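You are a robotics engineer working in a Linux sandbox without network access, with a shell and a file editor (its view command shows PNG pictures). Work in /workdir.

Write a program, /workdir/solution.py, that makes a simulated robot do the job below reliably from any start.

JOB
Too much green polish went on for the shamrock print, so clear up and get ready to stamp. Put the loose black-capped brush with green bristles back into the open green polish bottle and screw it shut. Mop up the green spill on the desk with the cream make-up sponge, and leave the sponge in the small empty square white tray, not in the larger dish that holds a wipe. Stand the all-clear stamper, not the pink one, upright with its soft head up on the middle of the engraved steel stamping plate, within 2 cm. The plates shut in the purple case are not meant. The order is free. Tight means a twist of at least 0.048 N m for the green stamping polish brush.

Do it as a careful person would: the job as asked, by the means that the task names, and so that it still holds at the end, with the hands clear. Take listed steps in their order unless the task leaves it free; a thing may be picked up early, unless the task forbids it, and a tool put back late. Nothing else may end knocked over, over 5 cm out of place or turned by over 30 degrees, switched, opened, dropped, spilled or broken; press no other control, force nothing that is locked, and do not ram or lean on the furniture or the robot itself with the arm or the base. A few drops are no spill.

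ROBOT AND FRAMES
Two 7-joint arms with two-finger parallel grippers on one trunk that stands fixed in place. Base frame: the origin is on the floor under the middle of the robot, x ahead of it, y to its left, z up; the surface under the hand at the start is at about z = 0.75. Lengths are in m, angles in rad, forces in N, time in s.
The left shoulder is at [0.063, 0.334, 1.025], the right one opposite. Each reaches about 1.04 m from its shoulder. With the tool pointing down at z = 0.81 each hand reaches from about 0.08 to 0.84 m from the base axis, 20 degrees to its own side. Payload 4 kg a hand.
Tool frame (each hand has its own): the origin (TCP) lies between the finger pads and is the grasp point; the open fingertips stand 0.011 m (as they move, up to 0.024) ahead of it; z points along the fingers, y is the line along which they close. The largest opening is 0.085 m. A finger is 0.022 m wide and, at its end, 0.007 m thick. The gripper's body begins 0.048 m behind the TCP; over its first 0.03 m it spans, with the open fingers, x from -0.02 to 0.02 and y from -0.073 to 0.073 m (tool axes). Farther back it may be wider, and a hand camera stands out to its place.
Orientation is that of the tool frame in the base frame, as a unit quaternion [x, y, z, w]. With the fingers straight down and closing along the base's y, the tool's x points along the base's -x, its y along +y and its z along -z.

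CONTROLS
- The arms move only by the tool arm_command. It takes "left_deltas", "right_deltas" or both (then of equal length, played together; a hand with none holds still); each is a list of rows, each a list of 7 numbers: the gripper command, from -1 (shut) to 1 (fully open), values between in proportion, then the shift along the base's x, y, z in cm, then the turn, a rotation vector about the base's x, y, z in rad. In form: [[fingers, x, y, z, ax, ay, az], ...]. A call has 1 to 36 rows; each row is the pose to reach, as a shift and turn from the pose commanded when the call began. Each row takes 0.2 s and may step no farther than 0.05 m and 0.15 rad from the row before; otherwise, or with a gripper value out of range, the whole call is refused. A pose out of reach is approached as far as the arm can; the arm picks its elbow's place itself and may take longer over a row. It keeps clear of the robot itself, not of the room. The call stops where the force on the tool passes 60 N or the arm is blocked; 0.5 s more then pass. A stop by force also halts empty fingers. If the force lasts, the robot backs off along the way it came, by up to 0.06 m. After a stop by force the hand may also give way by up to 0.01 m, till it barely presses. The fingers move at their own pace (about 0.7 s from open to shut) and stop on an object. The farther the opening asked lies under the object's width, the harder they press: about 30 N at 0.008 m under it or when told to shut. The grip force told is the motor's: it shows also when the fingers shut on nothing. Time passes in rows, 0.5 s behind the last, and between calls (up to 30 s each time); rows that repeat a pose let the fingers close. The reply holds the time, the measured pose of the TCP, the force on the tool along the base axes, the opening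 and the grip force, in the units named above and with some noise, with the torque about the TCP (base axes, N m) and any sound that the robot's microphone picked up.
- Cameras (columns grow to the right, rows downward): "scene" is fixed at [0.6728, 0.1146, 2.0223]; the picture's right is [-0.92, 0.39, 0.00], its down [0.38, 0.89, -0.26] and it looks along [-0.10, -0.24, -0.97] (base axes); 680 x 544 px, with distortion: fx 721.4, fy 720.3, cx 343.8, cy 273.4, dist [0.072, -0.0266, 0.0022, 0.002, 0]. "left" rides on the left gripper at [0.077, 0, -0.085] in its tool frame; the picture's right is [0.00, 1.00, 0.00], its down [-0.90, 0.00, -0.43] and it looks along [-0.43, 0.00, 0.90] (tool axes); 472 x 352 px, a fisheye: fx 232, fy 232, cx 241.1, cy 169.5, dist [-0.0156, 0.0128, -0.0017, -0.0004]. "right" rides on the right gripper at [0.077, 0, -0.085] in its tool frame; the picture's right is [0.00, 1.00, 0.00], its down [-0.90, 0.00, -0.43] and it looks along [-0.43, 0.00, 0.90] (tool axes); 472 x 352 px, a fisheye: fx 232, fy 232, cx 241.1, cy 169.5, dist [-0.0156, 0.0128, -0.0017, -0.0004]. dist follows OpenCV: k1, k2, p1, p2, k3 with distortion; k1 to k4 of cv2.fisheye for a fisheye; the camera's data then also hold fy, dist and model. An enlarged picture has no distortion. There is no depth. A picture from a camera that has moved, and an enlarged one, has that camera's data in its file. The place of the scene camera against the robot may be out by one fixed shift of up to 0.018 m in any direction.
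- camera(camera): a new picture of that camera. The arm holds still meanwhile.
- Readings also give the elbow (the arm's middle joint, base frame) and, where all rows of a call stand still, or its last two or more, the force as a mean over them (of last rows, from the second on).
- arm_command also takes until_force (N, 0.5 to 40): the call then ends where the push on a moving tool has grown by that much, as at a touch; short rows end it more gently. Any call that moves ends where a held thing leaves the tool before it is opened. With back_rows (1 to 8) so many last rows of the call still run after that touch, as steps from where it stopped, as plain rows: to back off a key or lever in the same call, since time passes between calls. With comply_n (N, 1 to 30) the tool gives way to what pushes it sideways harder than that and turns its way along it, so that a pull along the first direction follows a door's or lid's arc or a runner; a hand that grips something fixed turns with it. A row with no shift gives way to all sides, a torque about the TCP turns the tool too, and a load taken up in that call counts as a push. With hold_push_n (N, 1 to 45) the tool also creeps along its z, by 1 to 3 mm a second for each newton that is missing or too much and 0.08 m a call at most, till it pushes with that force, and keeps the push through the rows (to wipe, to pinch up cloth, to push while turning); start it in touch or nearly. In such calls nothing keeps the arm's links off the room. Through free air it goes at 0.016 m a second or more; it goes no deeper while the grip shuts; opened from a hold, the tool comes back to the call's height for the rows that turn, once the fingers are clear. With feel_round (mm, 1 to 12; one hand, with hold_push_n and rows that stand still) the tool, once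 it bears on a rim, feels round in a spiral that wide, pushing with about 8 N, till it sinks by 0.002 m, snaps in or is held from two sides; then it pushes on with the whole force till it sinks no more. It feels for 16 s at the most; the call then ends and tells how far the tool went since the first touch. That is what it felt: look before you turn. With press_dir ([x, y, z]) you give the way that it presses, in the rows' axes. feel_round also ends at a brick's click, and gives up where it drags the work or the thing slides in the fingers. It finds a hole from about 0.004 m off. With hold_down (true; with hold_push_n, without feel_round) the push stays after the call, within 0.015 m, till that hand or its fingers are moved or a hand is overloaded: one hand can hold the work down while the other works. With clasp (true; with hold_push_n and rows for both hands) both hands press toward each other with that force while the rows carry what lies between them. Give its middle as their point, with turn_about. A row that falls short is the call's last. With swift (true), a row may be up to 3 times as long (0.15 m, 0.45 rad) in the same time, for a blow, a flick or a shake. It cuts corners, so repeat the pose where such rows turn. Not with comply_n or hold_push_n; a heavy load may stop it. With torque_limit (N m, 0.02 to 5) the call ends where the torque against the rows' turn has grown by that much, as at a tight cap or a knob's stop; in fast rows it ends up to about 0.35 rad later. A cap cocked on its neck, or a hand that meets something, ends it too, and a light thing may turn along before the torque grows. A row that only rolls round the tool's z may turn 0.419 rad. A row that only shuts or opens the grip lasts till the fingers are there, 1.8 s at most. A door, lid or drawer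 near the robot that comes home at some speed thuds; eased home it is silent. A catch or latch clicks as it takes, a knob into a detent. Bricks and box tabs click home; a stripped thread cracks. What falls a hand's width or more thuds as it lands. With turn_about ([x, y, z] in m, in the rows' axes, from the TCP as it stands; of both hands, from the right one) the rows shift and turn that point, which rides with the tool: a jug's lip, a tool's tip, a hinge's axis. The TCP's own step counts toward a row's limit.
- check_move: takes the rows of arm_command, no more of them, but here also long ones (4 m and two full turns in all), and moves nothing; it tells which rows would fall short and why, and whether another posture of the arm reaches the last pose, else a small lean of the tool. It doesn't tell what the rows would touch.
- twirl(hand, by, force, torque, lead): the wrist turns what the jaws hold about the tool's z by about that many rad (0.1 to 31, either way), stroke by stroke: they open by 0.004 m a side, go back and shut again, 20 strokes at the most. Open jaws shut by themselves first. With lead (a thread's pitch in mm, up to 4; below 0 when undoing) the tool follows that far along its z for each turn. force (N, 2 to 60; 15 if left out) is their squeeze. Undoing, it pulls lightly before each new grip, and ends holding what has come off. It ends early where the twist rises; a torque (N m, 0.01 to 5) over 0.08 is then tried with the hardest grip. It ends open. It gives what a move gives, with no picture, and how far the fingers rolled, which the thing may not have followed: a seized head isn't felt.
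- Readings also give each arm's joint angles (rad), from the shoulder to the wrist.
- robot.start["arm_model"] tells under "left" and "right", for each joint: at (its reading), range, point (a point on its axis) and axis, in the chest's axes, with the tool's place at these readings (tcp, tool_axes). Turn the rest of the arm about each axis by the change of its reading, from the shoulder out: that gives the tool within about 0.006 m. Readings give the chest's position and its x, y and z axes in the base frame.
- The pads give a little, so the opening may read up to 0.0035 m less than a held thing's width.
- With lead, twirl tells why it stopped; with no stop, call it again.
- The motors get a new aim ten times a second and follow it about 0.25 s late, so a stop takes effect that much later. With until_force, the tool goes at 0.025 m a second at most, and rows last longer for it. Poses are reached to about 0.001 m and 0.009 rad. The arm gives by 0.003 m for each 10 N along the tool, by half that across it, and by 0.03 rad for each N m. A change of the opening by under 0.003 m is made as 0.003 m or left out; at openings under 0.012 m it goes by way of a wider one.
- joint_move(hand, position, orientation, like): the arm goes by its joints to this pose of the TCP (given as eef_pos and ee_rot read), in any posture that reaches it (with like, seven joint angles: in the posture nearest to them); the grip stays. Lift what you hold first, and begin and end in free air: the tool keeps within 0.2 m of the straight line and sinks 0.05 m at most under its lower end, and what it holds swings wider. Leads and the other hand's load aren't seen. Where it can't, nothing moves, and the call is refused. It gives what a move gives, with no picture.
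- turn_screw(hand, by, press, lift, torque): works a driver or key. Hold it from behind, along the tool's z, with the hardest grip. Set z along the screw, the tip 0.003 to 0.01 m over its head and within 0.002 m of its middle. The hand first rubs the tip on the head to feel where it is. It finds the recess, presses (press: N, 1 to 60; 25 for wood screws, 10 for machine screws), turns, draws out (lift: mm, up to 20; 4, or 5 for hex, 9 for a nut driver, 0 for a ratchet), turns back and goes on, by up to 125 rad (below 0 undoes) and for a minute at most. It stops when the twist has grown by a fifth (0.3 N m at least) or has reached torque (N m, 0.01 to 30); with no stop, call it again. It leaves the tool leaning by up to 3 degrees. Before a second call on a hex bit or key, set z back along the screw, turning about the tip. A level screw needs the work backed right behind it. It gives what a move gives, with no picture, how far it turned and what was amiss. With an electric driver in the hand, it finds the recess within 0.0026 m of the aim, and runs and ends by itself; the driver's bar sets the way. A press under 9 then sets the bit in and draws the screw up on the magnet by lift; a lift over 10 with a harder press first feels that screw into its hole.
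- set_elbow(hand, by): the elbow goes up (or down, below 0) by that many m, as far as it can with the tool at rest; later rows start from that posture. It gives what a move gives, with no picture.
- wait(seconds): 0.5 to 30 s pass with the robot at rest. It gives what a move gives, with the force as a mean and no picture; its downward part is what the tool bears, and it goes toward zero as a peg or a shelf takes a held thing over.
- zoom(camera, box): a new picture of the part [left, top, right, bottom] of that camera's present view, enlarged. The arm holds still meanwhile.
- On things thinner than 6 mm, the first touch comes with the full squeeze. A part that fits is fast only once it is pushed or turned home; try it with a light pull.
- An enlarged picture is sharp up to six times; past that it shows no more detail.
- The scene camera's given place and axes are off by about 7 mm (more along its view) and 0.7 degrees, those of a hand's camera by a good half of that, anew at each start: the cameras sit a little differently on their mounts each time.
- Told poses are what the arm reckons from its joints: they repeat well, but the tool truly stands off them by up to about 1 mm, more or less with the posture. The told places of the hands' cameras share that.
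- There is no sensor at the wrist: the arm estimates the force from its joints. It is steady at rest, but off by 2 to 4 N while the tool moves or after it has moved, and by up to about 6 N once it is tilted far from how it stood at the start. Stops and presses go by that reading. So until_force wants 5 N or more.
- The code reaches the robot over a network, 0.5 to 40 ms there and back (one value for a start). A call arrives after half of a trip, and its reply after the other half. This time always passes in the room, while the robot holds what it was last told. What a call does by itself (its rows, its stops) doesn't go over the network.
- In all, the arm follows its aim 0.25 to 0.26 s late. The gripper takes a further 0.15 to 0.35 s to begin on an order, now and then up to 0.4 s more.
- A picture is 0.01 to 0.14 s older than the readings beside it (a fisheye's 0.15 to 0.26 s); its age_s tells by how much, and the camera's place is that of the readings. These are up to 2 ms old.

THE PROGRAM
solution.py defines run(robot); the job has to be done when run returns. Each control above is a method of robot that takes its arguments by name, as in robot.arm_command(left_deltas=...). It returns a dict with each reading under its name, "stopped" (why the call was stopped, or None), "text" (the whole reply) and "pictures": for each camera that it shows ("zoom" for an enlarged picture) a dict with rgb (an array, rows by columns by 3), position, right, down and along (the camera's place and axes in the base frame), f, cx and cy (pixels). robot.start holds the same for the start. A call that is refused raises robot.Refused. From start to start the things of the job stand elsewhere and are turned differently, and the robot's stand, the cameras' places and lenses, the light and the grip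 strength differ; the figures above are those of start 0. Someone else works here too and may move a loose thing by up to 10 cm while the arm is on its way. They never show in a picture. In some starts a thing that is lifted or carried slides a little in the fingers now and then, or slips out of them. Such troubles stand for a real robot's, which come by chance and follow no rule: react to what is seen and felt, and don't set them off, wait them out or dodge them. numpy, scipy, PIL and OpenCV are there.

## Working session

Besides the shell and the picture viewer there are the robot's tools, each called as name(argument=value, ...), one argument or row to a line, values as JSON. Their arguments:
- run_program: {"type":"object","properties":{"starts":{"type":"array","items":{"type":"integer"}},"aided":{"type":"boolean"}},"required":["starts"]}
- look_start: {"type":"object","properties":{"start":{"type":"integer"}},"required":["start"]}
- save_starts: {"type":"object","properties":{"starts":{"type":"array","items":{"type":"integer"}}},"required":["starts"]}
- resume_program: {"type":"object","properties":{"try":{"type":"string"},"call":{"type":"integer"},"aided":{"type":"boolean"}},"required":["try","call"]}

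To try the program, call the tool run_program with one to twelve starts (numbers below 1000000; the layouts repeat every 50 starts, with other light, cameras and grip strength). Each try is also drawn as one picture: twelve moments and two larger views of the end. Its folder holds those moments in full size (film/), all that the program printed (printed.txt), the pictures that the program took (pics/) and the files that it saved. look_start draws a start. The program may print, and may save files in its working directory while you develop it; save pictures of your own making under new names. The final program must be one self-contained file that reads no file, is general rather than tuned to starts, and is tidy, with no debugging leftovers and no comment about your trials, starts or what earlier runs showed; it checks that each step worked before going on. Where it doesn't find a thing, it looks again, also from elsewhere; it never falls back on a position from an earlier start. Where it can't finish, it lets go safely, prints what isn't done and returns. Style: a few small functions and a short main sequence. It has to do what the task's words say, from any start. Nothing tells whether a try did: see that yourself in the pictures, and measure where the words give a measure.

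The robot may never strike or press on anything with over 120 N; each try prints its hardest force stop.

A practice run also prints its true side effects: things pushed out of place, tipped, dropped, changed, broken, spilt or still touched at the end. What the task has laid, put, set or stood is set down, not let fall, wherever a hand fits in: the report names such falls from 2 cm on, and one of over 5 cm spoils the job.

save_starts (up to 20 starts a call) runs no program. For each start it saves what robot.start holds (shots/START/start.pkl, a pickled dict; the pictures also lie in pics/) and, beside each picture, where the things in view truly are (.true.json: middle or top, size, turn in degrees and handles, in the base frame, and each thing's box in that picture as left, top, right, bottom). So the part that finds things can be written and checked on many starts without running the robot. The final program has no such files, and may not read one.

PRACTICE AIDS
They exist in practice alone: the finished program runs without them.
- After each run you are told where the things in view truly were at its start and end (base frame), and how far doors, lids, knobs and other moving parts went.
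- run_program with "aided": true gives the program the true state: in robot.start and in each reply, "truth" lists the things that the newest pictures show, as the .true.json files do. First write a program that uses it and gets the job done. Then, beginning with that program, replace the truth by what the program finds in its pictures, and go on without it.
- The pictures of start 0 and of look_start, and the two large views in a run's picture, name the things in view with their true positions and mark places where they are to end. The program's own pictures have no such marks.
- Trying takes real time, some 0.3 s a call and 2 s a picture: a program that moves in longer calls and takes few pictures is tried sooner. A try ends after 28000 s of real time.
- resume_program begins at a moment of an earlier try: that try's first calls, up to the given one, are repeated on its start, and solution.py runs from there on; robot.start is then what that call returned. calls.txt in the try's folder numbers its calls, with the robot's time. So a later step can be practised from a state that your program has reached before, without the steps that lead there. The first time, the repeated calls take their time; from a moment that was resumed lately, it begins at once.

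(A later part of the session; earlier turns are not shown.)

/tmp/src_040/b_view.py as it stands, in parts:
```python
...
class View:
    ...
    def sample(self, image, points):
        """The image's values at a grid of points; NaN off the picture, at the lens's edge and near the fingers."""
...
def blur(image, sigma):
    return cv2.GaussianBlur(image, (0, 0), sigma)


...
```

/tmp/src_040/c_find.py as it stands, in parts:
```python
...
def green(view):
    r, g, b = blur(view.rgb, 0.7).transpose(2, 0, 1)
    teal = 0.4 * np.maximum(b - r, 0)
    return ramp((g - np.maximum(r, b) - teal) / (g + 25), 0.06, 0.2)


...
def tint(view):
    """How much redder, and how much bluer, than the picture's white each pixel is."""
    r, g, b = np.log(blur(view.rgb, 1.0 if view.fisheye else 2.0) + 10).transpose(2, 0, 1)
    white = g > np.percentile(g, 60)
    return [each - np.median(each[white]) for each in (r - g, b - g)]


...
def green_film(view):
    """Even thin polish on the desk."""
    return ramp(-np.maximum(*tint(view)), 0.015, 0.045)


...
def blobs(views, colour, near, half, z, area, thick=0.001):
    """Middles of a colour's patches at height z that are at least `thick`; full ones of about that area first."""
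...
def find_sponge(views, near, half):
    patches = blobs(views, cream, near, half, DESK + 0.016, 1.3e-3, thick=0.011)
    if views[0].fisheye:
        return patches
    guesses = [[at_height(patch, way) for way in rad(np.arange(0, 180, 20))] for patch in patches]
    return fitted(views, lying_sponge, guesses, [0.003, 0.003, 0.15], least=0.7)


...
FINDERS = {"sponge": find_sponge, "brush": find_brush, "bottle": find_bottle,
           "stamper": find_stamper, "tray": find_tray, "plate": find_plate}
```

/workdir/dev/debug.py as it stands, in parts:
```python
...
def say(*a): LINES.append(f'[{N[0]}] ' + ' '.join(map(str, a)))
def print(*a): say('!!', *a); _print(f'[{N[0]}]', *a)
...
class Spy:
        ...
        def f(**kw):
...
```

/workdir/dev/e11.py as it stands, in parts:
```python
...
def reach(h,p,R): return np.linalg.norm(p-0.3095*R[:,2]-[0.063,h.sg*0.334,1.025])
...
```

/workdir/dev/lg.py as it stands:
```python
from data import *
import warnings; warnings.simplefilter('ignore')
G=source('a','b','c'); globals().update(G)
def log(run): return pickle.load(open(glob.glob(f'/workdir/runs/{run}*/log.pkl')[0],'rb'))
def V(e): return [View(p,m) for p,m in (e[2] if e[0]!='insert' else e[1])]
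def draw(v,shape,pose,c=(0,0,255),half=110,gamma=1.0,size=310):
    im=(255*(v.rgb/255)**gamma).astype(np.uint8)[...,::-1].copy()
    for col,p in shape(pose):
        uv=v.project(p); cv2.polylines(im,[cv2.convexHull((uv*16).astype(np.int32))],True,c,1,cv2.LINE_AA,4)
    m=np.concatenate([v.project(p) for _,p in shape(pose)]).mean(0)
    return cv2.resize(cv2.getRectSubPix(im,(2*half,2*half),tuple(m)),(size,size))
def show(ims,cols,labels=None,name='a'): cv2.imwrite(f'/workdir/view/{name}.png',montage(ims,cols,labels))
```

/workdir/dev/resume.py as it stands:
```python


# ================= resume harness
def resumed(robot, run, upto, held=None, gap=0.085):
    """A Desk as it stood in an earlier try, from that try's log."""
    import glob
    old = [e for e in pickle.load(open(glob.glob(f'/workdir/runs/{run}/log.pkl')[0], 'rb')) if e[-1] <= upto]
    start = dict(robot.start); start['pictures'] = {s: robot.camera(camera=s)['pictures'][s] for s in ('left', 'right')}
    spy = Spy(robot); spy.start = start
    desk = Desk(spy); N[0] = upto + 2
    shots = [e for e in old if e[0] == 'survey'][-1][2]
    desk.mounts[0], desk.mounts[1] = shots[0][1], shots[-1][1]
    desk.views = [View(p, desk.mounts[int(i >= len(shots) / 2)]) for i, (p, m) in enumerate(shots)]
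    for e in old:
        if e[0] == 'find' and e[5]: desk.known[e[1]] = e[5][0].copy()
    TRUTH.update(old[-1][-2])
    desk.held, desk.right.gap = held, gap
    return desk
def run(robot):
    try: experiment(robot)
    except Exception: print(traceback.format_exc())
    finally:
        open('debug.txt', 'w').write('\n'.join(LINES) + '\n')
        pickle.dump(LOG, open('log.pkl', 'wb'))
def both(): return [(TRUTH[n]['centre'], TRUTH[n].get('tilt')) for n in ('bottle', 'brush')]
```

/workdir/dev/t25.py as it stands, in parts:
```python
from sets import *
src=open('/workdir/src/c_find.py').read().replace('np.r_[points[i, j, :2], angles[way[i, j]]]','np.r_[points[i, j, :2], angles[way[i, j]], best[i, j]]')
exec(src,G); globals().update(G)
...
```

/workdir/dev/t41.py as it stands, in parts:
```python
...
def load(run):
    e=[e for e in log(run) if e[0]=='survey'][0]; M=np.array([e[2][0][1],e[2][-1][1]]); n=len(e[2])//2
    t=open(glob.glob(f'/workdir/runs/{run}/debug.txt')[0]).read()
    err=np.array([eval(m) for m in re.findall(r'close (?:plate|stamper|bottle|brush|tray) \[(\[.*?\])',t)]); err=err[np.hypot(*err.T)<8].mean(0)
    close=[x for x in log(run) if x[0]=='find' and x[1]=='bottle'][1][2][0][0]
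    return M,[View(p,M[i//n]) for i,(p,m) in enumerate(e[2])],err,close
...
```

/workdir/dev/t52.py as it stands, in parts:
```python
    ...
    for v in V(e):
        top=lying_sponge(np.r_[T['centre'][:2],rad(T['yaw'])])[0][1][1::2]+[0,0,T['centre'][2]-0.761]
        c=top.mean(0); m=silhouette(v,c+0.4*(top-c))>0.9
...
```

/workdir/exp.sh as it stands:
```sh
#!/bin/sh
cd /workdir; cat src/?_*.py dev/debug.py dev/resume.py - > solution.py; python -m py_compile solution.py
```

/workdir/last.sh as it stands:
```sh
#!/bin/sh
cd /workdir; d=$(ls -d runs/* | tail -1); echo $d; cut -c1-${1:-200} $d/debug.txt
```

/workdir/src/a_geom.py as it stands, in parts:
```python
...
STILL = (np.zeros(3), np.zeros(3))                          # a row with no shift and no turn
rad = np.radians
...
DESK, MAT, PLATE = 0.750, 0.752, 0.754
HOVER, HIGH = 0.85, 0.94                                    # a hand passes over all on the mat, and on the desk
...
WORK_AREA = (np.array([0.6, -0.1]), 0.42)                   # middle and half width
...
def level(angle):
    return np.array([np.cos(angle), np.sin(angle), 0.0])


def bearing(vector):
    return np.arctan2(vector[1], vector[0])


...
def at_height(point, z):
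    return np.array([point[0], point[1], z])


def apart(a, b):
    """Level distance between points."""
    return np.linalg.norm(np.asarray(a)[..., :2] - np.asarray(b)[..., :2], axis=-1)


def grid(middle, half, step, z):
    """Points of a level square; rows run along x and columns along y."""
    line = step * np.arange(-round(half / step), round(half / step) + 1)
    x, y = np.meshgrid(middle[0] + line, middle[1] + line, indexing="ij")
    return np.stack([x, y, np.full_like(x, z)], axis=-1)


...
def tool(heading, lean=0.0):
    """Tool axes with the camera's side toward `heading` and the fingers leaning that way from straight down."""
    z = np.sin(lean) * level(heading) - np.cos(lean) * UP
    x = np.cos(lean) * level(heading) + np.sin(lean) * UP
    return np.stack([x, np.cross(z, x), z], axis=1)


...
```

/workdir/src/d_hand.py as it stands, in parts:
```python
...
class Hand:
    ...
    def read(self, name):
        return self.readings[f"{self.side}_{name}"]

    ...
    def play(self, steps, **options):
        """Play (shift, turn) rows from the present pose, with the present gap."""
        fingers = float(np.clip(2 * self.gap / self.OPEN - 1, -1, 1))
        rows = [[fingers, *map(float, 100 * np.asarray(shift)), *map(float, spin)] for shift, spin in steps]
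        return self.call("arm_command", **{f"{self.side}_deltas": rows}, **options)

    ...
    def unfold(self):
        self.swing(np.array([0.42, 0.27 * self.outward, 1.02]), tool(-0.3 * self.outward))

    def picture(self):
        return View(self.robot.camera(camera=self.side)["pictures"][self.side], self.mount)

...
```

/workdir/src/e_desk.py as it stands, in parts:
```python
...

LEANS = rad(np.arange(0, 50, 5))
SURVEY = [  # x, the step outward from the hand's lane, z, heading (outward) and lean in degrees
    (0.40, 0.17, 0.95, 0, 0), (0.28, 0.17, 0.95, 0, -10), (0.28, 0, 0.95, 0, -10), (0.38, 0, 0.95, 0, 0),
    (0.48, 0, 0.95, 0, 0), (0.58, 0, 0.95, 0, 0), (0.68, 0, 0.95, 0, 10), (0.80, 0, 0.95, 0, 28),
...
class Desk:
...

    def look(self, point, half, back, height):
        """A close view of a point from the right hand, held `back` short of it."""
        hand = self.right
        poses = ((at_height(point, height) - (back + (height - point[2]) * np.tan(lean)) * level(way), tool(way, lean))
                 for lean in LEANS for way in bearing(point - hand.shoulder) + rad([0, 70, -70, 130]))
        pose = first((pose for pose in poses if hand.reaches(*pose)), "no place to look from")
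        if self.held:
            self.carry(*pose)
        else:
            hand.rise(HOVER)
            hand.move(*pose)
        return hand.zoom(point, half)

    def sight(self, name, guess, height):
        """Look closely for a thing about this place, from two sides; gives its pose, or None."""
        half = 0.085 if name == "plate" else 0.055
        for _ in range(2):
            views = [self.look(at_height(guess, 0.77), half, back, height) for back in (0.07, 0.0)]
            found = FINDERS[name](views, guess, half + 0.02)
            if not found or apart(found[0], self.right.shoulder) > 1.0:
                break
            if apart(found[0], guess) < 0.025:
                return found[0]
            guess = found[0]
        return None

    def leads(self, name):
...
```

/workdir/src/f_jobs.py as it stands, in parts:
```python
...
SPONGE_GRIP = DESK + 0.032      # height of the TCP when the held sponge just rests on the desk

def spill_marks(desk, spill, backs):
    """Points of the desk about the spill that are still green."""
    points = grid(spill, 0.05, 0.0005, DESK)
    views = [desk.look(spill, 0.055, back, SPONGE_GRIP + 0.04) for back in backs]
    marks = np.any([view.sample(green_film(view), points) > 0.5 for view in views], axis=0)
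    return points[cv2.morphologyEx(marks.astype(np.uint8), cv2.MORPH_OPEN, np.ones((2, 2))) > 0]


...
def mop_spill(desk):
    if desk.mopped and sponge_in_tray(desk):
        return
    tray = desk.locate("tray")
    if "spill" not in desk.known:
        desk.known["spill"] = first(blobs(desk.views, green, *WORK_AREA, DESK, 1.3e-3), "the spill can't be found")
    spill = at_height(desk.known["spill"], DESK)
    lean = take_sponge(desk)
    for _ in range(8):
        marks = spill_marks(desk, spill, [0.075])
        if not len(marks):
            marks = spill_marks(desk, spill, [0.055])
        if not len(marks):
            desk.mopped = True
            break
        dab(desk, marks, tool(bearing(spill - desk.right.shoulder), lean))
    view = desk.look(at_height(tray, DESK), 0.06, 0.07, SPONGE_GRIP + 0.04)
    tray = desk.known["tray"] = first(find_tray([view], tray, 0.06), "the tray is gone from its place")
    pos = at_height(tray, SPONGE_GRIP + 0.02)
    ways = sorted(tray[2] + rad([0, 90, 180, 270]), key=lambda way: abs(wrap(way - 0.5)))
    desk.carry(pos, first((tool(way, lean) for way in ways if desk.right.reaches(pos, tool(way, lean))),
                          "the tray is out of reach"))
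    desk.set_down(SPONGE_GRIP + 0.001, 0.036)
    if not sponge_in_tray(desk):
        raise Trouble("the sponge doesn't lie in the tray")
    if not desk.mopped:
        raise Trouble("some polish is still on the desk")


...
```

View /workdir/view/a.png

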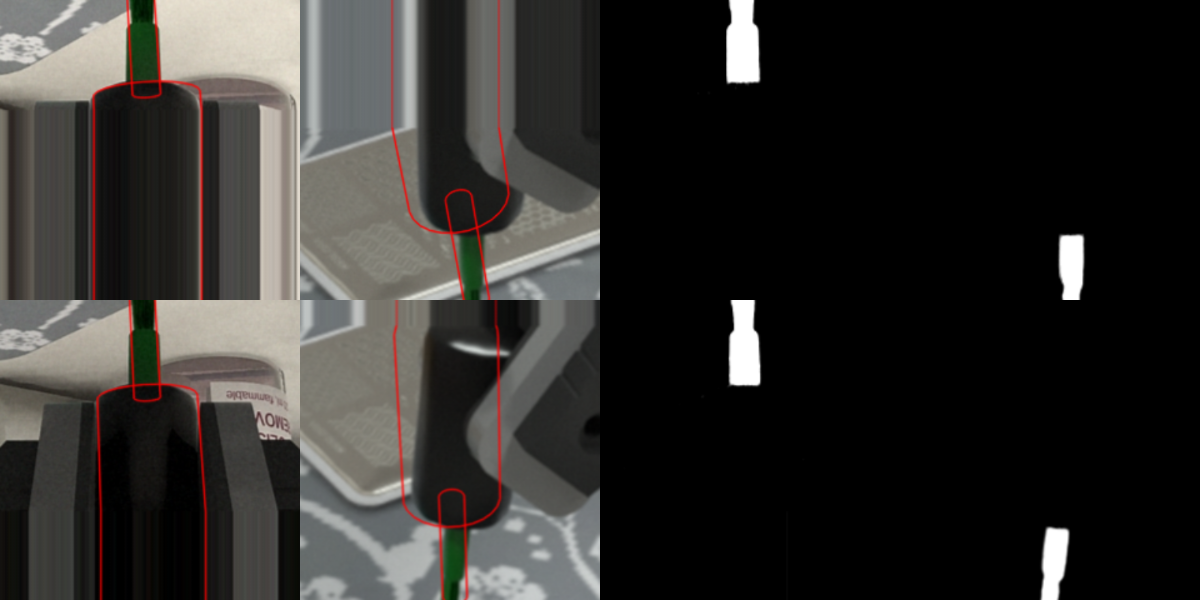

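```bash
cd /workdir/dev && sed -i "s/rad(T\['yaw'\])/1.95/" t52.py && python t52.py
```

```text
start1151 725 clip 0.90 [255. 253. 254.] [0.007 0.005] [0. 0.] 0.761
start1151 725 clip 0.87 [255. 252. 254.] [0.01  0.007] [0. 0.] 0.761
start1151 398 clip 0.83 [254. 249. 251.] [0.018 0.008] [ 0.02  -0.012] 0.761
start1089 104 clip 0.76 [254. 233. 211.] [ 0.075 -0.023] [ 0.033 -0.021] 0.761
start1151 320 clip 0.73 [249. 244. 246.] [0.018 0.008] [ 0.005 -0.009] 0.761
start1151 807 clip 0.71 [249. 244. 247.] [0.018 0.009] [ 0.02  -0.011] 0.761
start1151 789 clip 0.71 [246. 240. 241.] [0.024 0.007] [ 0.028 -0.011] 0.761
start1151 789 clip 0.70 [254. 250. 253.] [0.016 0.009] [0. 0.] 0.761
start1151 104 clip 0.70 [248. 243. 245.] [0.018 0.009] [ 0.022 -0.013] 0.761
start11 104 clip 0.69 [254. 244. 225.] [ 0.041 -0.071] [ 0.016 -0.019] 0.761
start1151 338 clip 0.66 [246. 241. 243.] [0.018 0.008] [ 0.027 -0.015] 0.761
start1151 569 clip 0.62 [242. 237. 239.] [0.022 0.007] [ 0.028 -0.016] 0.761
start1151 260 clip 0.59 [241. 236. 238.] [0.025 0.007] [ 0.029 -0.017] 0.761
start1151 164 clip 0.59 [242. 238. 239.] [0.018 0.008] [ 0.029 -0.016] 0.761
start66 104 clip 0.59 [252. 243. 236.] [ 0.037 -0.029] [ 0.031 -0.016] 0.761
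start1151 707 clip 0.57 [241. 236. 238.] [0.02  0.008] [ 0.029 -0.017] 0.761
start1151 647 clip 0.57 [241. 237. 239.] [0.022 0.009] [ 0.029 -0.016] 0.761
start680 108 clip 0.55 [249. 241. 231.] [ 0.034 -0.039] [ 0.032 -0.018] 0.761
start577 108 clip 0.54 [247. 225. 204.] [ 0.062 -0.03 ] [ 0.033 -0.02 ] 0.761
start11 100 clip 0.50 [250. 237. 218.] [ 0.052 -0.033] [ 0.032 -0.022] 0.761
start577 104 clip 0.45 [246. 224. 204.] [ 0.039 -0.029] [ 0.035 -0.023] 0.761
start1151 182 clip 0.45 [237. 233. 234.] [ 0.029 -0.002] [ 0.03 -0.02] 0.761
342 [[ 0.007 -0.071  0.    -0.061]
 [ 0.018 -0.056  0.022 -0.05 ]
 [ 0.03  -0.04   0.03  -0.039]
 [ 0.037 -0.029  0.037 -0.027]
 [ 0.046 -0.019  0.045 -0.02 ]
 [ 0.076  0.009  0.069  0.   ]]
```

View /workdir/view/a.png

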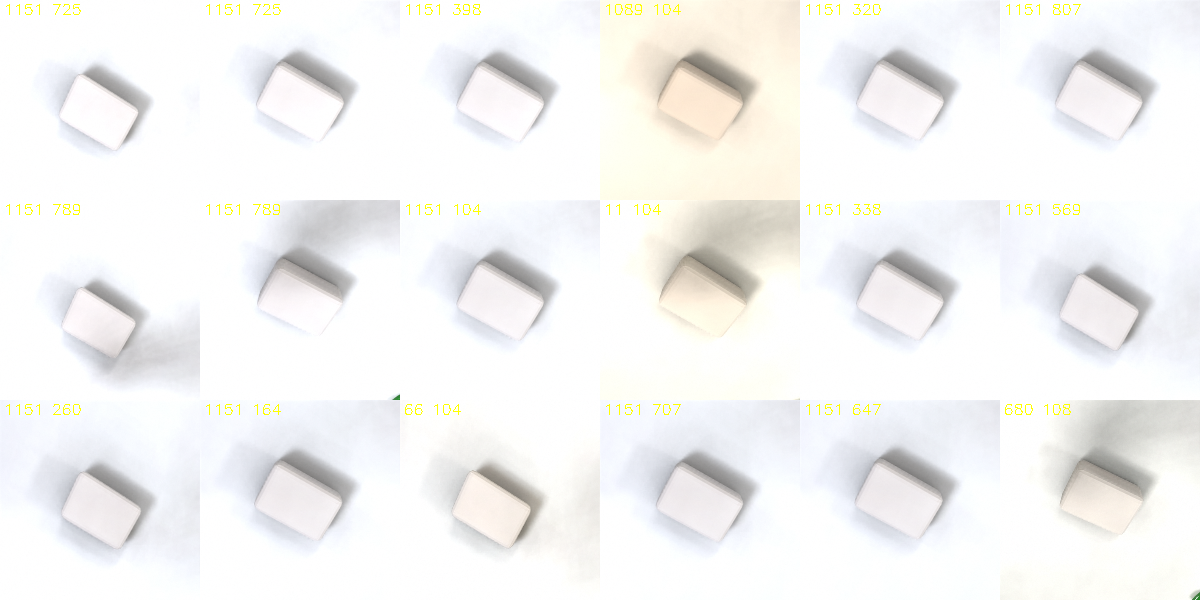

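```bash
cd /workdir && cp src/c_find.py /tmp/c_old.py && python - <<'E'
def sub(f,a,b):
    s=open(f).read(); assert s.count(a)==1,(f,a); open(f,'w').write(s.replace(a,b))
sub('src/c_find.py','''    """How much redder, and how much bluer, than the picture's white each pixel is."""
    r, g, b = np.log(blur(view.rgb, 1.0 if view.fisheye else 2.0) + 10).transpose(2, 0, 1)
    white = g > np.percentile(g, 60)
    return [each - np.median(each[white]) for each in (r - g, b - g)]
''','''    """How much redder, and how much bluer, than the picture's white each pixel is; overexposed ones are neither."""
    rgb = blur(view.rgb, 1.0 if view.fisheye else 2.0)
    r, g, b = np.log(rgb + 10).transpose(2, 0, 1)
    peak = rgb.max(axis=2)
    exposed = peak <= max(252, np.percentile(peak, 5))
    white = exposed & (g >= np.percentile(g[exposed], 60))
    return [(each - np.median(each[white])) * (rgb[..., 2] < 252) for each in (r - g, b - g)]
''')
sub('src/e_desk.py','''    def look(self, point, half, back, height):
        """A close view of a point from the right hand, held `back` short of it."""
        hand = self.right
        poses = ((at_height(point, height) - (back + (height - point[2]) * np.tan(lean)) * level(way), tool(way, lean))
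                 for lean in LEANS for way in bearing(point - hand.shoulder) + rad([0, 70, -70, 130]))
''','''    def look(self, point, half, back, height, sides=SIDES):
        """A close view of a point from the right hand, held `back` short of it on the first side within reach."""
        hand = self.right
        poses = ((at_height(point, height) - (back + (height - point[2]) * np.tan(lean)) * level(way), tool(way, lean))
                 for lean in LEANS for way in bearing(point - hand.shoulder) + sides)
''')
sub('src/e_desk.py','''        """Look closely for a thing about this place, from two sides; gives its pose, or None."""
        half = 0.085 if name == "plate" else 0.055
        for _ in range(2):
            views = [self.look(at_height(guess, 0.77), half, back, height) for back in (0.07, 0.0)]
            found = FINDERS[name](views, guess, half + 0.02)
            if not found or apart(found[0], self.right.shoulder) > 1.0:
                break
            if apart(found[0], guess) < 0.025:
                return found[0]
            guess = found[0]
        return None
''','''        """Look closely for a thing about this place, from other sides if need be; gives its pose, or None."""
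        half, sides = 0.085 if name == "plate" else 0.055, SIDES
        for _ in range(3):
            views = [self.look(at_height(guess, 0.77), half, back, height, sides) for back in (0.07, 0.0)]
            found = FINDERS[name](views, guess, half + 0.02)
            if not found or apart(found[0], self.right.shoulder) > 1.0:
                sides = np.roll(sides, 1)
            elif apart(found[0], guess) < 0.025:
                return found[0]
            else:
                guess = found[0]
        return None
''')
sub('src/e_desk.py','''LEANS = rad(np.arange(0, 50, 5))
''','''LEANS = rad(np.arange(0, 50, 5))
SIDES = rad([0, 70, -70, 130])      # the hand's headings for a close look, from the way that the arm points
''')
E
cat > dev/t53.py <<'E'
from lg import *
from multiprocessing import Pool
import collections
OLD={}; exec(open('/workdir/src/a_geom.py').read()+open('/workdir/src/b_view.py').read()+open('/tmp/c_old.py').read(),OLD)
E=pickle.load(open('/tmp/sponge.pkl','rb'))
def one(i):
    r,e=E[i]; vs=V(e)
    if e[0]=='find':
        T=e[6]['sponge']['centre']
        return [round(float(apart(o[0],T))*1000,1) if o else None for o in (OLD['find_sponge'](vs,e[3],e[4]),find_sponge(vs,e[3],e[4]))]
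    if e[4]==0.055:
        pts=grid(e[3],0.05,0.0005,DESK)
        return [int((cv2.morphologyEx((vs[0].sample(f(vs[0]),pts)>0.5).astype(np.uint8),cv2.MORPH_OPEN,np.ones((2,2)))>0).sum()/4) for f in (OLD['green_film'],green_film)]+[round(float((vs[0].rgb.max(2)>=253).mean()),2)]
with Pool(4) as p: R=p.map(one,range(len(E)))
F=[(r,e[-1],x) for (r,e),x in zip(E,R) if e[0]=='find']
print('differ',[(r[9:],n,x) for r,n,x in F if None in x or abs(x[0]-x[1])>1.2])
print(np.percentile([x for _,_,x in F if None not in x],[50,90,100],axis=0))
M=[(r,e[-1],x) for (r,e),x in zip(E,R) if e[0]=='mop' and x]
print(len(M),'mop differ',[(r[9:],n,x) for r,n,x in M if abs(x[0]-x[1])>0.15*max(x[:2])+2 or (x[0]==0)!=(x[1]==0) or x[2]>0.1])
E
cd dev && python t53.py
```

```text
differ [('11', 104, [0.7, None]), ('66', 104, [4.3, 6.0]), ('1151', 104, [None, None]), ('1151', 164, [None, 2.7]), ('1151', 182, [None, 2.8]), ('1151', 242, [None, 2.4]), ('1151', 260, [None, 2.6]), ('1151', 320, [None, None]), ('1151', 338, [None, 2.5]), ('1151', 398, [None, None]), ('1151', 569, [None, 2.2]), ('1151', 629, [None, 2.5]), ('1151', 647, [None, 3.2]), ('1151', 707, [None, 2.4]), ('1151', 725, [None, None]), ('1151', 789, [None, None]), ('1151', 807, [None, None]), ('1151', 867, [None, 2.1])]
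[[1.55 1.6 ]
 [2.97 2.87]
 [4.8  6.  ]]
185 mop differ [('4', 140, [6, 6, 0.15]), ('11', 142, [0, 0, 0.11]), ('66', 116, [1720, 1691, 0.37]), ('66', 130, [413, 395, 0.2]), ('66', 144, [13, 12, 0.45]), ('372', 134, [1648, 1655, 0.15]), ('372', 148, [95, 347, 0.66]), ('372', 174, [0, 0, 0.13]), ('577', 116, [1608, 1620, 0.24]), ('577', 130, [74, 224, 0.83]), ('577', 144, [5, 17, 0.81]), ('577', 150, [0, 0, 0.81]), ('577', 152, [0, 0, 0.11]), ('680', 130, [156, 156, 0.15]), ('782', 116, [1658, 1662, 0.15]), ('782', 138, [0, 0, 0.31]), ('1089', 116, [1725, 1725, 0.12]), ('1089', 130, [420, 420, 0.12]), ('1089', 150, [0, 0, 0.83])]
```

```bash
cd /workdir && ./exp.sh <<'E'
def experiment(robot):
    desk = resumed(robot, '040_start577', 335)
    spill = at_height(blobs(desk.views, green, *WORK_AREA, DESK, 1.3e-3)[0], DESK)
    desk.right.unfold()
    points = grid(spill, 0.05, 0.0005, DESK); ims = []
    for height in (0.83, HIGH):
        for k in range(4):
            v = desk.look(spill, 0.055, 0.06, height, np.roll(SIDES, k))
            m = v.sample(green_film(v), points) > 0.5
            say(height, np.degrees(np.roll(SIDES, k)[0]), 'clip', round(float((v.rgb.max(2) > 252).mean()), 2), 'median', np.median(v.rgb), 'marks', m.sum() / 4)
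            ims.append(cv2.resize(v.rgb.astype(np.uint8), (250, 250)))
    cv2.imwrite('spillviews.png', np.vstack([np.hstack(ims[:4]), np.hstack(ims[4:])])[..., ::-1])
E
```

```text
(no output)
```

resume_program(
  try="040_start577",
  call=335,
  aided=true,
)

```text
start 577: the program ran to its end; ended at 708 s after 25 calls; force stops 0; side effects: none; picture: runs/044_start577/film.png
truly, at the start (base frame, m): stamping polish bottle middle [0.642, -0.145, 0.768], turned -39.0 degrees; make-up sponge middle [0.46, 0.14, 0.761]; bead tray middle [0.324, 0.001, 0.755], turned -42.0 degrees; nail stamper middle [0.615, -0.252, 0.777], turned -86.0 degrees; spring stamping plate middle [0.718, -0.117, 0.753], turned -128.0 degrees; wipe dish middle [0.69, 0.185, 0.754], turned -86.0 degrees; lint-free wipe middle [0.695, 0.182, 0.755], its own corners [[0.659, 0.211, 0.755], [0.669, 0.152, 0.755], [0.73, 0.154, 0.755], [0.72, 0.213, 0.755]], 100% lying open; small hand towel middle [0.663, 0.338, 0.753], its own corners [[0.563, 0.441, 0.753], [0.557, 0.244, 0.753], [0.756, 0.238, 0.753], [0.762, 0.435, 0.753]], 100% lying open; remover pump lid middle [0.807, 0.19, 0.849], turned to 0.1 degrees (shut 0.0, open 150.0); remover pump bottle middle [0.811, 0.19, 0.8], turned -90.0 degrees; scraper card middle [0.755, 0.048, 0.752], turned -12.0 degrees; green stamping polish brush middle [0.711, -0.125, 0.762], turned 116.0 degrees; flowered table mat middle [0.705, -0.1, 0.751], turned -90.0 degrees; emery board middle [0.638, -0.51, 0.752], turned 0.0 degrees; small glass cup middle [0.77, -0.375, 0.765], turned -90.0 degrees; thirty second key middle [0.635, -0.585, 0.829], slid to -0.0 (shut 0.0, open 0.002)
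truly, at the end (base frame, m): stamping polish bottle middle [0.646, -0.144, 0.768], turned 91.0 degrees; make-up sponge middle [0.323, 0.001, 0.765]; bead tray middle [0.324, 0.001, 0.755], turned -41.0 degrees; nail stamper middle [0.723, -0.116, 0.779], turned -84.0 degrees; spring stamping plate middle [0.723, -0.117, 0.753], turned -125.0 degrees; green stamping polish brush middle [0.646, -0.144, 0.78], turned 170.0 degrees; flowered table mat middle [0.706, -0.1, 0.751], turned -90.0 degrees; scraper card middle [0.755, 0.048, 0.752], turned -12.0 degrees; lint-free wipe middle [0.695, 0.182, 0.755], its own corners [[0.659, 0.211, 0.755], [0.669, 0.152, 0.755], [0.73, 0.154, 0.755], [0.72, 0.213, 0.755]], 100% lying open; wipe dish middle [0.69, 0.185, 0.754], turned -86.0 degrees; remover pump lid middle [0.807, 0.19, 0.849], turned to 0.1 degrees (shut 0.0, open 150.0); remover pump bottle middle [0.811, 0.19, 0.8], turned -90.0 degrees
truly, parts that move: remover pump lid turns from 0 (shut) to 150 (open) degrees: 0.1 at the start, 0.1 to 0.1 on the way, 0.1 at the end; thirty second key slides from 0 (shut) to 2 (open) mm: -0 at the start, -0 to -0 on the way, -0 at the end; plate case lid turns from 0 (shut) to 110 (open) degrees: -0 at the start, -0 to -0 on the way, -0 at the end; sixty second key slides from 0 (shut) to 2 (open) mm: -0 at the start, -0 to -0 on the way, -0 at the end; polish mixer cup slides from 0 (shut) to 3 (open) mm: -0 at the start, -0 to -0 on the way, -0 at the end
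```

```bash
cd /workdir && ./last.sh 150; cp $(ls -d runs/* | tail -1)/spillviews.png view/a.png
```

```text
runs/044_start577
[338] joint_move [ 0.1  0.2 -0.1  1.8  0.   1.2  0.1] [0.4196, -0.2702, 1.0204] 666.0
[340] 0.83 0.0 clip 0.0 median 202.0 marks 0.0
[343] 0.83 130.0 clip 0.0 median 185.0 marks 0.0
[347] 0.83 -70.0 clip 0.0 median 163.0 marks 0.0
[350] 0.83 70.0 clip 0.0 median 202.0 marks 0.0
[353] 0.94 0.0 clip 0.0 median 206.0 marks 0.0
[355] 0.94 130.0 clip 0.0 median 207.0 marks 0.0
[358] 0.94 -70.0 clip 0.0 median 192.0 marks 0.0
[360] 0.94 70.0 clip 0.0 median 201.0 marks 0.0
```

View /workdir/view/a.png

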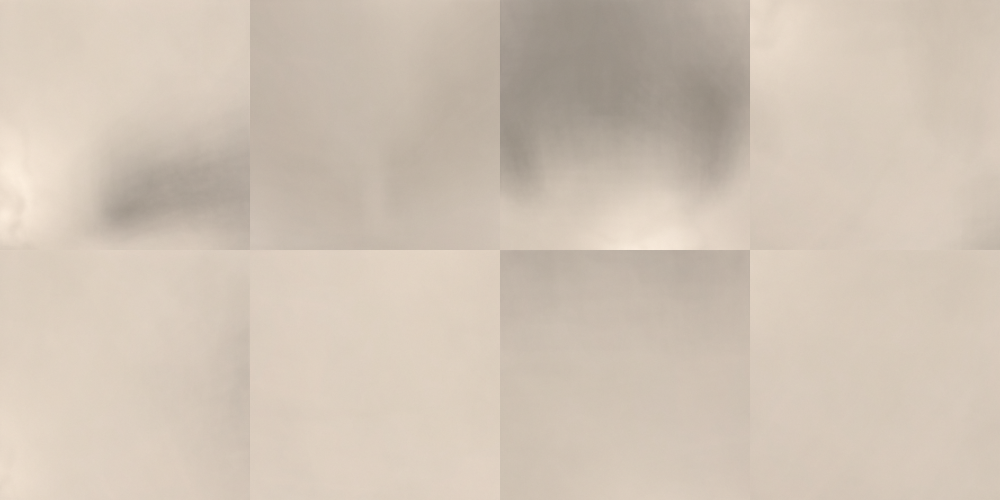

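```bash
cd /workdir && python - <<'E'
def sub(f,a,b):
    s=open(f).read(); assert s.count(a)==1,(f,a); open(f,'w').write(s.replace(a,b))
sub('src/f_jobs.py','''def spill_marks(desk, spill, backs):
    """Points of the desk about the spill that are still green."""
    points = grid(spill, 0.05, 0.0005, DESK)
    views = [desk.look(spill, 0.055, back, SPONGE_GRIP + 0.04) for back in backs]
    marks = np.any([view.sample(green_film(view), points) > 0.5 for view in views], axis=0)
    return points[cv2.morphologyEx(marks.astype(np.uint8), cv2.MORPH_OPEN, np.ones((2, 2))) > 0]
''','''def spill_marks(desk, spill):
    """Points of the desk about the spill that are still green; it counts as clean when three views show none."""
    points = grid(spill, 0.05, 0.0005, DESK)
    for back, up in ((0.075, 0.04), (0.055, 0.04), (0.065, 0.06)):
        view = desk.look(spill, 0.055, back, SPONGE_GRIP + up)
        marks = (view.sample(green_film(view), points) > 0.5).astype(np.uint8)
        marks = cv2.morphologyEx(marks, cv2.MORPH_OPEN, np.ones((2, 2))) > 0
        if marks.any():
            break
    return points[marks]
''')
sub('src/f_jobs.py','''        marks = spill_marks(desk, spill, [0.075])
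        if not len(marks):
            marks = spill_marks(desk, spill, [0.055])
''','''        marks = spill_marks(desk, spill)
''')
E
for r in 043_start1253 043_start1305 043_start986 043_start1151; do grep -A3 "see off" runs/$r/debug.txt | grep -v "see off" | grep -v "^--" | cut -c1-130 | head -4; done
./exp.sh <<'E'
def experiment(robot):
    desk = resumed(robot, '043_start1253', 212, held='brush', gap=0)
    h = desk.right
    def state(tag): desk.left.picture(); say(tag, h.pos, h.read('wrist_force'), both(), desk.right.readings['clock'])
    state('begin')
    h.play([STILL] * 6, hold_push_n=6, press_dir=[0, 0, -1]); state('push')
    h.play([STILL] * 6, hold_push_n=6, press_dir=[0, 0, -1]); state('push')
    r = h.robot.arm_command(right_deltas=[[-1, 0, 0, 0, 0, 0, 0]] * 3, hold_push_n=6, feel_round=2, press_dir=[0, 0, -1]); h.readings.update(r)
    say([l for l in r['text'].split('\n') if not l.startswith(('left', 'right', 'chest'))]); state('feel')
E
```

```text
[224] lower short by 2.9 [0.1 0.1] [2.5, 0.7, 6.1] [-0.4  0.9 -0.6  1.8 -0.1  0.1 -2.2]
[230] joint_move [ 0.1  0.2 -0.   1.8  0.   1.2  0.1] [0.4199, -0.27, 1.0204] 468.3
[235] close bottle [[0.7, -1.7]] (57.8, [0.76, 0.808], 204.0) 2.4s
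[279] lower short by 7.7 [1.6 0.2] [-1.7, 1.1, 2.4] [-0.4  1.  -0.4  1.4 -0.3  0.4 -2. ]
[280] stroke end [0.7525, -0.2963, 0.8084] [-0.8, -1.7, 7.6] 42.5
[287] joint_move [ 0.1  0.2 -0.   1.8  0.   1.2  0.1] [0.4199, -0.2698, 1.0198] 554.1
[211] lower short by 7.6 [1.4 0.4] [-0.6, -0.9, -2.4] [ 0.   0.9 -0.3  1.4 -0.4  0.3 -2.2]
[212] stroke end [0.7535, -0.1322, 0.8091] [1.0, -1.8, 5.0] 26.3
[219] joint_move [ 0.1  0.2 -0.   1.8  0.   1.2  0.1] [0.42, -0.2693, 1.02] 468.8
[453] lower short by 6.0 [1. 0.] [0.5, -1.8, -0.8] [-0.4  0.9 -0.6  1.7 -0.1  0.2 -2.2]
[454] stroke end [0.676, -0.2394, 0.8081] [0.5, 1.0, 6.7] 43.3
[461] joint_move [ 0.1  0.2 -0.   1.8  0.   1.2  0.1] [0.4197, -0.2705, 1.0199] 831.1
```

```bash
cd /workdir && awk -F'[][]' '$2>=186 && $2<=224' runs/043_start1253/debug.txt | cut -c1-170; sed -n '203,216p' runs/043_start1253/calls.txt | tr '\n' ';'; python - <<'E'
import pickle
L=pickle.load(open('/workdir/runs/043_start1253/log.pkl','rb'))
for e in L:
    if 186<=e[-1]<=222: T=e[-2]; print(e[-1],{k:(T[k]['centre'],T[k].get('yaw')) for k in ('brush','plate','stamper','bottle')})
E
```

```text
[189] close stamper [[2.2, -1.5]]  0.2s
[193] close brush [[0.7, -1.4]]  1.7s
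[198] take brush [ 0.6688 -0.1193  0.7795] heading -135 lean 0 0.0152 39.5 [ 0.4  1.   0.2  1.  -0.2  1.1 -2.6]
[201] lower short by 0.0 [0.1 0. ] [3.2, -0.4, 0.2] [ 0.2  1.1 -0.2  0.8  0.2  1.2 -0.9]
[208] close brush [[1.1, -1.5]]  1.0s
[213] ** TRUTH bottle moved [0.656, -0.233, 0.768] -> [0.663, -0.226, 0.768] tilt 0
[213] ** TRUTH plate moved [0.668, -0.117, 0.753] -> [0.673, -0.11, 0.753] tilt 0
[213] take brush [ 0.6987 -0.1594  0.7765] heading -30 lean 55 0.0158 39.8 [ 1.1  1.2  0.8  1.6  0.9  0.3 -2.2]
[215] joint_move [-0.2  0.7 -0.4  1.6 -0.1  0.4 -2.5] [0.6987, -0.1602, 0.9097] 433.6
[220] see off [-7.9 -9.2 29.6] axis [-0.0231  0.0101 -0.9997] mouth [ 0.6624 -0.227   0.786 ] cover [0.84, 0.76] [0.663, -0.226, 0.768] [0.655, -0.236, 0.839] 1
[223] see off [ 0.1 -0.4  9.7] axis [-0.0252  0.0074 -0.9997] mouth [ 0.6615 -0.2276  0.786 ] cover [0.84, 0.75] [0.663, -0.226, 0.768] [0.663, -0.227, 0.818] 1
[224] lower short by 2.9 [0.1 0.1] [2.5, 0.7, 6.1] [-0.4  0.9 -0.6  1.8 -0.1  0.1 -2.2]
203 408.1 s arm_command;204 409.9 s arm_command;205 411.8 s arm_command;206 411.8 s zoom;207 413.0 s arm_command;208 413.0 s zoom;209 417.5 s arm_command;210 419.0 s arm_command;211 420.4 s arm_command;212 423.1 s arm_command;213 424.6 s arm_command;214 426.7 s arm_command;215 433.6 s joint_move;216 435.9 s arm_command;189 {'brush': ([0.661, -0.125, 0.762], 116.0), 'plate': ([0.668, -0.117, 0.753], -128.0), 'stamper': ([0.529, -0.089, 0.777], -18.0), 'bottle': ([0.656, -0.233, 0.768], 18.0)}
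193 {'brush': ([0.661, -0.125, 0.762], 116.0), 'plate': ([0.668, -0.117, 0.753], -128.0), 'stamper': ([0.529, -0.089, 0.777], -18.0), 'bottle': ([0.656, -0.233, 0.768], 18.0)}
208 {'brush': ([0.72, -0.171, 0.759], -139.0), 'plate': ([0.668, -0.117, 0.753], -128.0), 'stamper': ([0.529, -0.089, 0.777], -18.0), 'bottle': ([0.656, -0.233, 0.768], 18.0)}
220 {'brush': ([0.655, -0.236, 0.839], -138.0), 'plate': ([0.673, -0.11, 0.753], -127.0), 'stamper': ([0.534, -0.084, 0.777], -17.0), 'bottle': ([0.663, -0.226, 0.768], 18.0)}
```

```bash
cd /workdir; ls; cat build.sh; wc -l src/*.py; ./build.sh dev; head -c 600 solution.py
```

```text
__pycache__
build.sh
dev
exp.sh
last.sh
montage.py
pics
runs
shots
solution.py
src
start0
sum.py
view
#!/bin/sh
cd /workdir
cat src/?_*.py > solution.py
[ "$1" = dev ] && cat dev/debug.py >> solution.py
python -m py_compile solution.py && wc -l solution.py
   98 src/a_geom.py
   94 src/b_view.py
  253 src/c_find.py
  134 src/d_hand.py
  196 src/e_desk.py
  340 src/f_jobs.py
 1115 total
1204 solution.py
"""Mop up the green spill, close the green polish and stand the clear stamper on the plate.

The right hand does the work; the left one lends its camera.
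"""
from contextlib import suppress
from itertools import combinations, product

import cv2
import numpy as np
from scipy.optimize import least_squares, minimize
from scipy.spatial.transform import Rotation

UP = np.array([0.0, 0.0, 1.0])
STILL = (np.zeros(3), np.zeros(3))                          # a row with no shift and no turn
rad = np.radians

# Heights and sizes, in m.
DESK, MAT, PLATE = 0.750, 0.752, 0.754
HOVER, HIGH = 0.85, 0.94     
```

```bash
cd /workdir; cat src/a_geom.py src/b_view.py
```

```text
"""Mop up the green spill, close the green polish and stand the clear stamper on the plate.

The right hand does the work; the left one lends its camera.
"""
from contextlib import suppress
from itertools import combinations, product

import cv2
import numpy as np
from scipy.optimize import least_squares, minimize
from scipy.spatial.transform import Rotation

UP = np.array([0.0, 0.0, 1.0])
STILL = (np.zeros(3), np.zeros(3))                          # a row with no shift and no turn
rad = np.radians

# Heights and sizes, in m.
DESK, MAT, PLATE = 0.750, 0.752, 0.754
HOVER, HIGH = 0.85, 0.94                                    # a hand passes over all on the mat, and on the desk
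SWING = 0.91                                                # a move by the joints clears the mat's things
WORK_AREA = (np.array([0.6, -0.1]), 0.42)                   # middle and half width
MAT_AREA = (np.array([0.72, -0.1]), 0.3)
BRUSH_LENGTH, CAP_LENGTH, CAP_RADIUS = 0.048, 0.028, 0.0076
MOUTH, CAP_LOOSE, CAP_SHUT = 0.034, 0.056, 0.052            # above the bottle's foot
SPONGE_SIZE = np.array([0.042, 0.029, 0.022])
PLATE_SIZE = np.array([0.122, 0.062])                       # along the middle of its rim
BULK = {"bottle": (0.014, 0.810), "stamper": (0.017, 0.803), "brush": (0.026, 0.770),
        "sponge": (0.026, 0.776), "tray": (0.042, 0.762)}   # radius and top


class Trouble(Exception):
    """A step did not work as it should."""


# ---------------------------------------------------------------- geometry

def level(angle):
    return np.array([np.cos(angle), np.sin(angle), 0.0])


def bearing(vector):
    return np.arctan2(vector[1], vector[0])


def wrap(angle):
    return (angle + np.pi) % (2 * np.pi) - np.pi


def turn(rotvec):
    return Rotation.from_rotvec(rotvec).as_matrix()


def at_height(point, z):
    return np.array([point[0], point[1], z])


def apart(a, b):
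    """Level distance between points."""
    return np.linalg.norm(np.asarray(a)[..., :2] - np.asarray(b)[..., :2], axis=-1)


def grid(middle, half, step, z):
    """Points of a level square; rows run along x and columns along y."""
    line = step * np.arange(-round(half / step), round(half / step) + 1)
    x, y = np.meshgrid(middle[0] + line, middle[1] + line, indexing="ij")
    return np.stack([x, y, np.full_like(x, z)], axis=-1)


def outside(points, pose, size, corner=0.0):
    """How far points lie outside a rounded rectangle at pose (x, y, angle); below 0 inside."""
    over = np.abs((points - at_height(pose, 0)) @ turn(pose[2] * UP))[..., :2] - np.asarray(size) / 2 + corner
    return np.linalg.norm(np.maximum(over, 0), axis=-1) + np.minimum(over.max(axis=-1), 0) - corner


def swing_to(start, end):
    """Rotation vector of the shortest turn from one unit vector to another."""
    axis = np.cross(start, end)
    return axis * np.arctan2(np.linalg.norm(axis), start @ end) / max(np.linalg.norm(axis), 1e-9)


def tool(heading, lean=0.0):
    """Tool axes with the camera's side toward `heading` and the fingers leaning that way from straight down."""
    z = np.sin(lean) * level(heading) - np.cos(lean) * UP
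    x = np.cos(lean) * level(heading) + np.sin(lean) * UP
    return np.stack([x, np.cross(z, x), z], axis=1)


def heading_and_swing(rot):
    swing = swing_to(-UP, rot[:, 2])
    return bearing(turn(-swing) @ rot[:, 0]), swing


def first(options, trouble):
    for option in options:
        return option
    raise Trouble(trouble)


# ---------------------------------------------------------------- pictures

class View:
    """A hand camera's picture. `mount` is that camera's shared correction (shift and turn)."""

    def __init__(self, picture, mount):
        self.picture, self.mount = picture, mount
        self.rgb = picture["rgb"].astype(np.float32)
        self.fisheye = picture.get("model") == "fisheye"
        self.middle = np.array([picture["cx"], picture["cy"]])

    def pose(self):
        axes = np.stack([self.picture[name] for name in ("right", "down", "along")], axis=1)
        return self.picture["position"] + axes @ self.mount[:3], axes @ turn(self.mount[3:])

    def project(self, points):
        place, axes = self.pose()
        local = (np.asarray(points) - place) @ axes
        off = np.maximum(np.hypot(local[..., 0], local[..., 1]), 1e-9)
        angle = np.arctan2(off, local[..., 2])
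        if self.fisheye:
            radius = angle * np.polyval([*self.picture["dist"][::-1], 1.0], angle ** 2)
        else:
            radius = np.tan(np.minimum(angle, 1.5))
        return self.middle + local[..., :2] * (self.picture["f"] * radius / off)[..., None]

    def ground(self, pixels, z):
        """Where the rays through these pixels meet the height z."""
        flat = (pixels - self.middle) / self.picture["f"]
        if self.fisheye:
            flat = cv2.fisheye.undistortPoints(flat[None], np.eye(3), np.array(self.picture["dist"]))[0]
        place, axes = self.pose()
        rays = np.c_[flat, np.ones(len(flat))] @ axes.T
        return place + rays * (z - place[2]) / rays[:, 2:]

    def sample(self, image, points):
        """The image's values at a grid of points; NaN off the picture, at the lens's edge and near the fingers."""
        pixels = self.project(points).astype(np.float32)
        values = cv2.remap(image, pixels, None, cv2.INTER_LINEAR, borderValue=np.nan)
        if self.fisheye:
            off = pixels - self.middle
            values[(np.hypot(off[..., 0], off[..., 1]) > 225) | (off[..., 1] > 22)] = np.nan
        return values


def blur(image, sigma):
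    return cv2.GaussianBlur(image, (0, 0), sigma)


def brightness(view):
    return np.log(view.rgb.mean(axis=2) + 10)


def merged(views, colour, points):
    """The views' median of a colour at these points."""
    layers = np.ma.masked_invalid([view.sample(colour(view), points) for view in views])
    return np.ma.median(layers, axis=0).filled(0).astype(np.float32)


def pattern_matches(views):
    """Pairs of pixels, in two views each, that show the same bit of the mat's pattern."""
    step = 0.001
    points = grid(*MAT_AREA, step, MAT)
    tops = [view.sample(brightness(view), points) for view in views]
    tops = [blur(top, 1.2) - blur(top, 4) for top in tops]
    matches = []
    for (a, top_a), (b, top_b) in combinations(zip(views, tops), 2):
        both = cv2.erode(np.isfinite(top_a + top_b).astype(np.uint8), np.ones((9, 9)))
        one, other = (np.clip(128 + 400 * np.nan_to_num(top), 0, 255).astype(np.uint8) for top in (top_a, top_b))
        here = cv2.goodFeaturesToTrack(one, 80, 0.15, 12, mask=both, blockSize=7)
        if here is None:
            continue
        there = cv2.calcOpticalFlowPyrLK(one, other, here, None, maxLevel=2)[0]
        back = cv2.calcOpticalFlowPyrLK(other, one, there, None, maxLevel=2)[0]
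        good = np.linalg.norm(back - here, axis=2)[:, 0] < 0.3
        if good.sum() >= 8:
            here, there = (points[0, 0] + step * np.pad(p[good, 0, ::-1], ((0, 0), (0, 1))) for p in (here, there))
            matches.append((a, a.project(here), b, b.project(there)))
    return matches


def calibrate(views, mounts):
    """Correct the cameras' mounts in place, so that all views agree on the mat's pattern."""
    def misfit(values, matches):
        mounts[:] = values.reshape(mounts.shape)
        gaps = [(a.ground(here, MAT) - b.ground(there, MAT))[:, :2].ravel() for a, here, b, there in matches]
        return np.concatenate([*gaps, 0.02 * values])

    for scale in (0.001, 0.0004):
        best = least_squares(misfit, mounts.flatten(), args=(pattern_matches(views),),
                             loss="cauchy", f_scale=scale, x_scale=0.005, ftol=1e-4)
        mounts[:] = best.x.reshape(mounts.shape)
```

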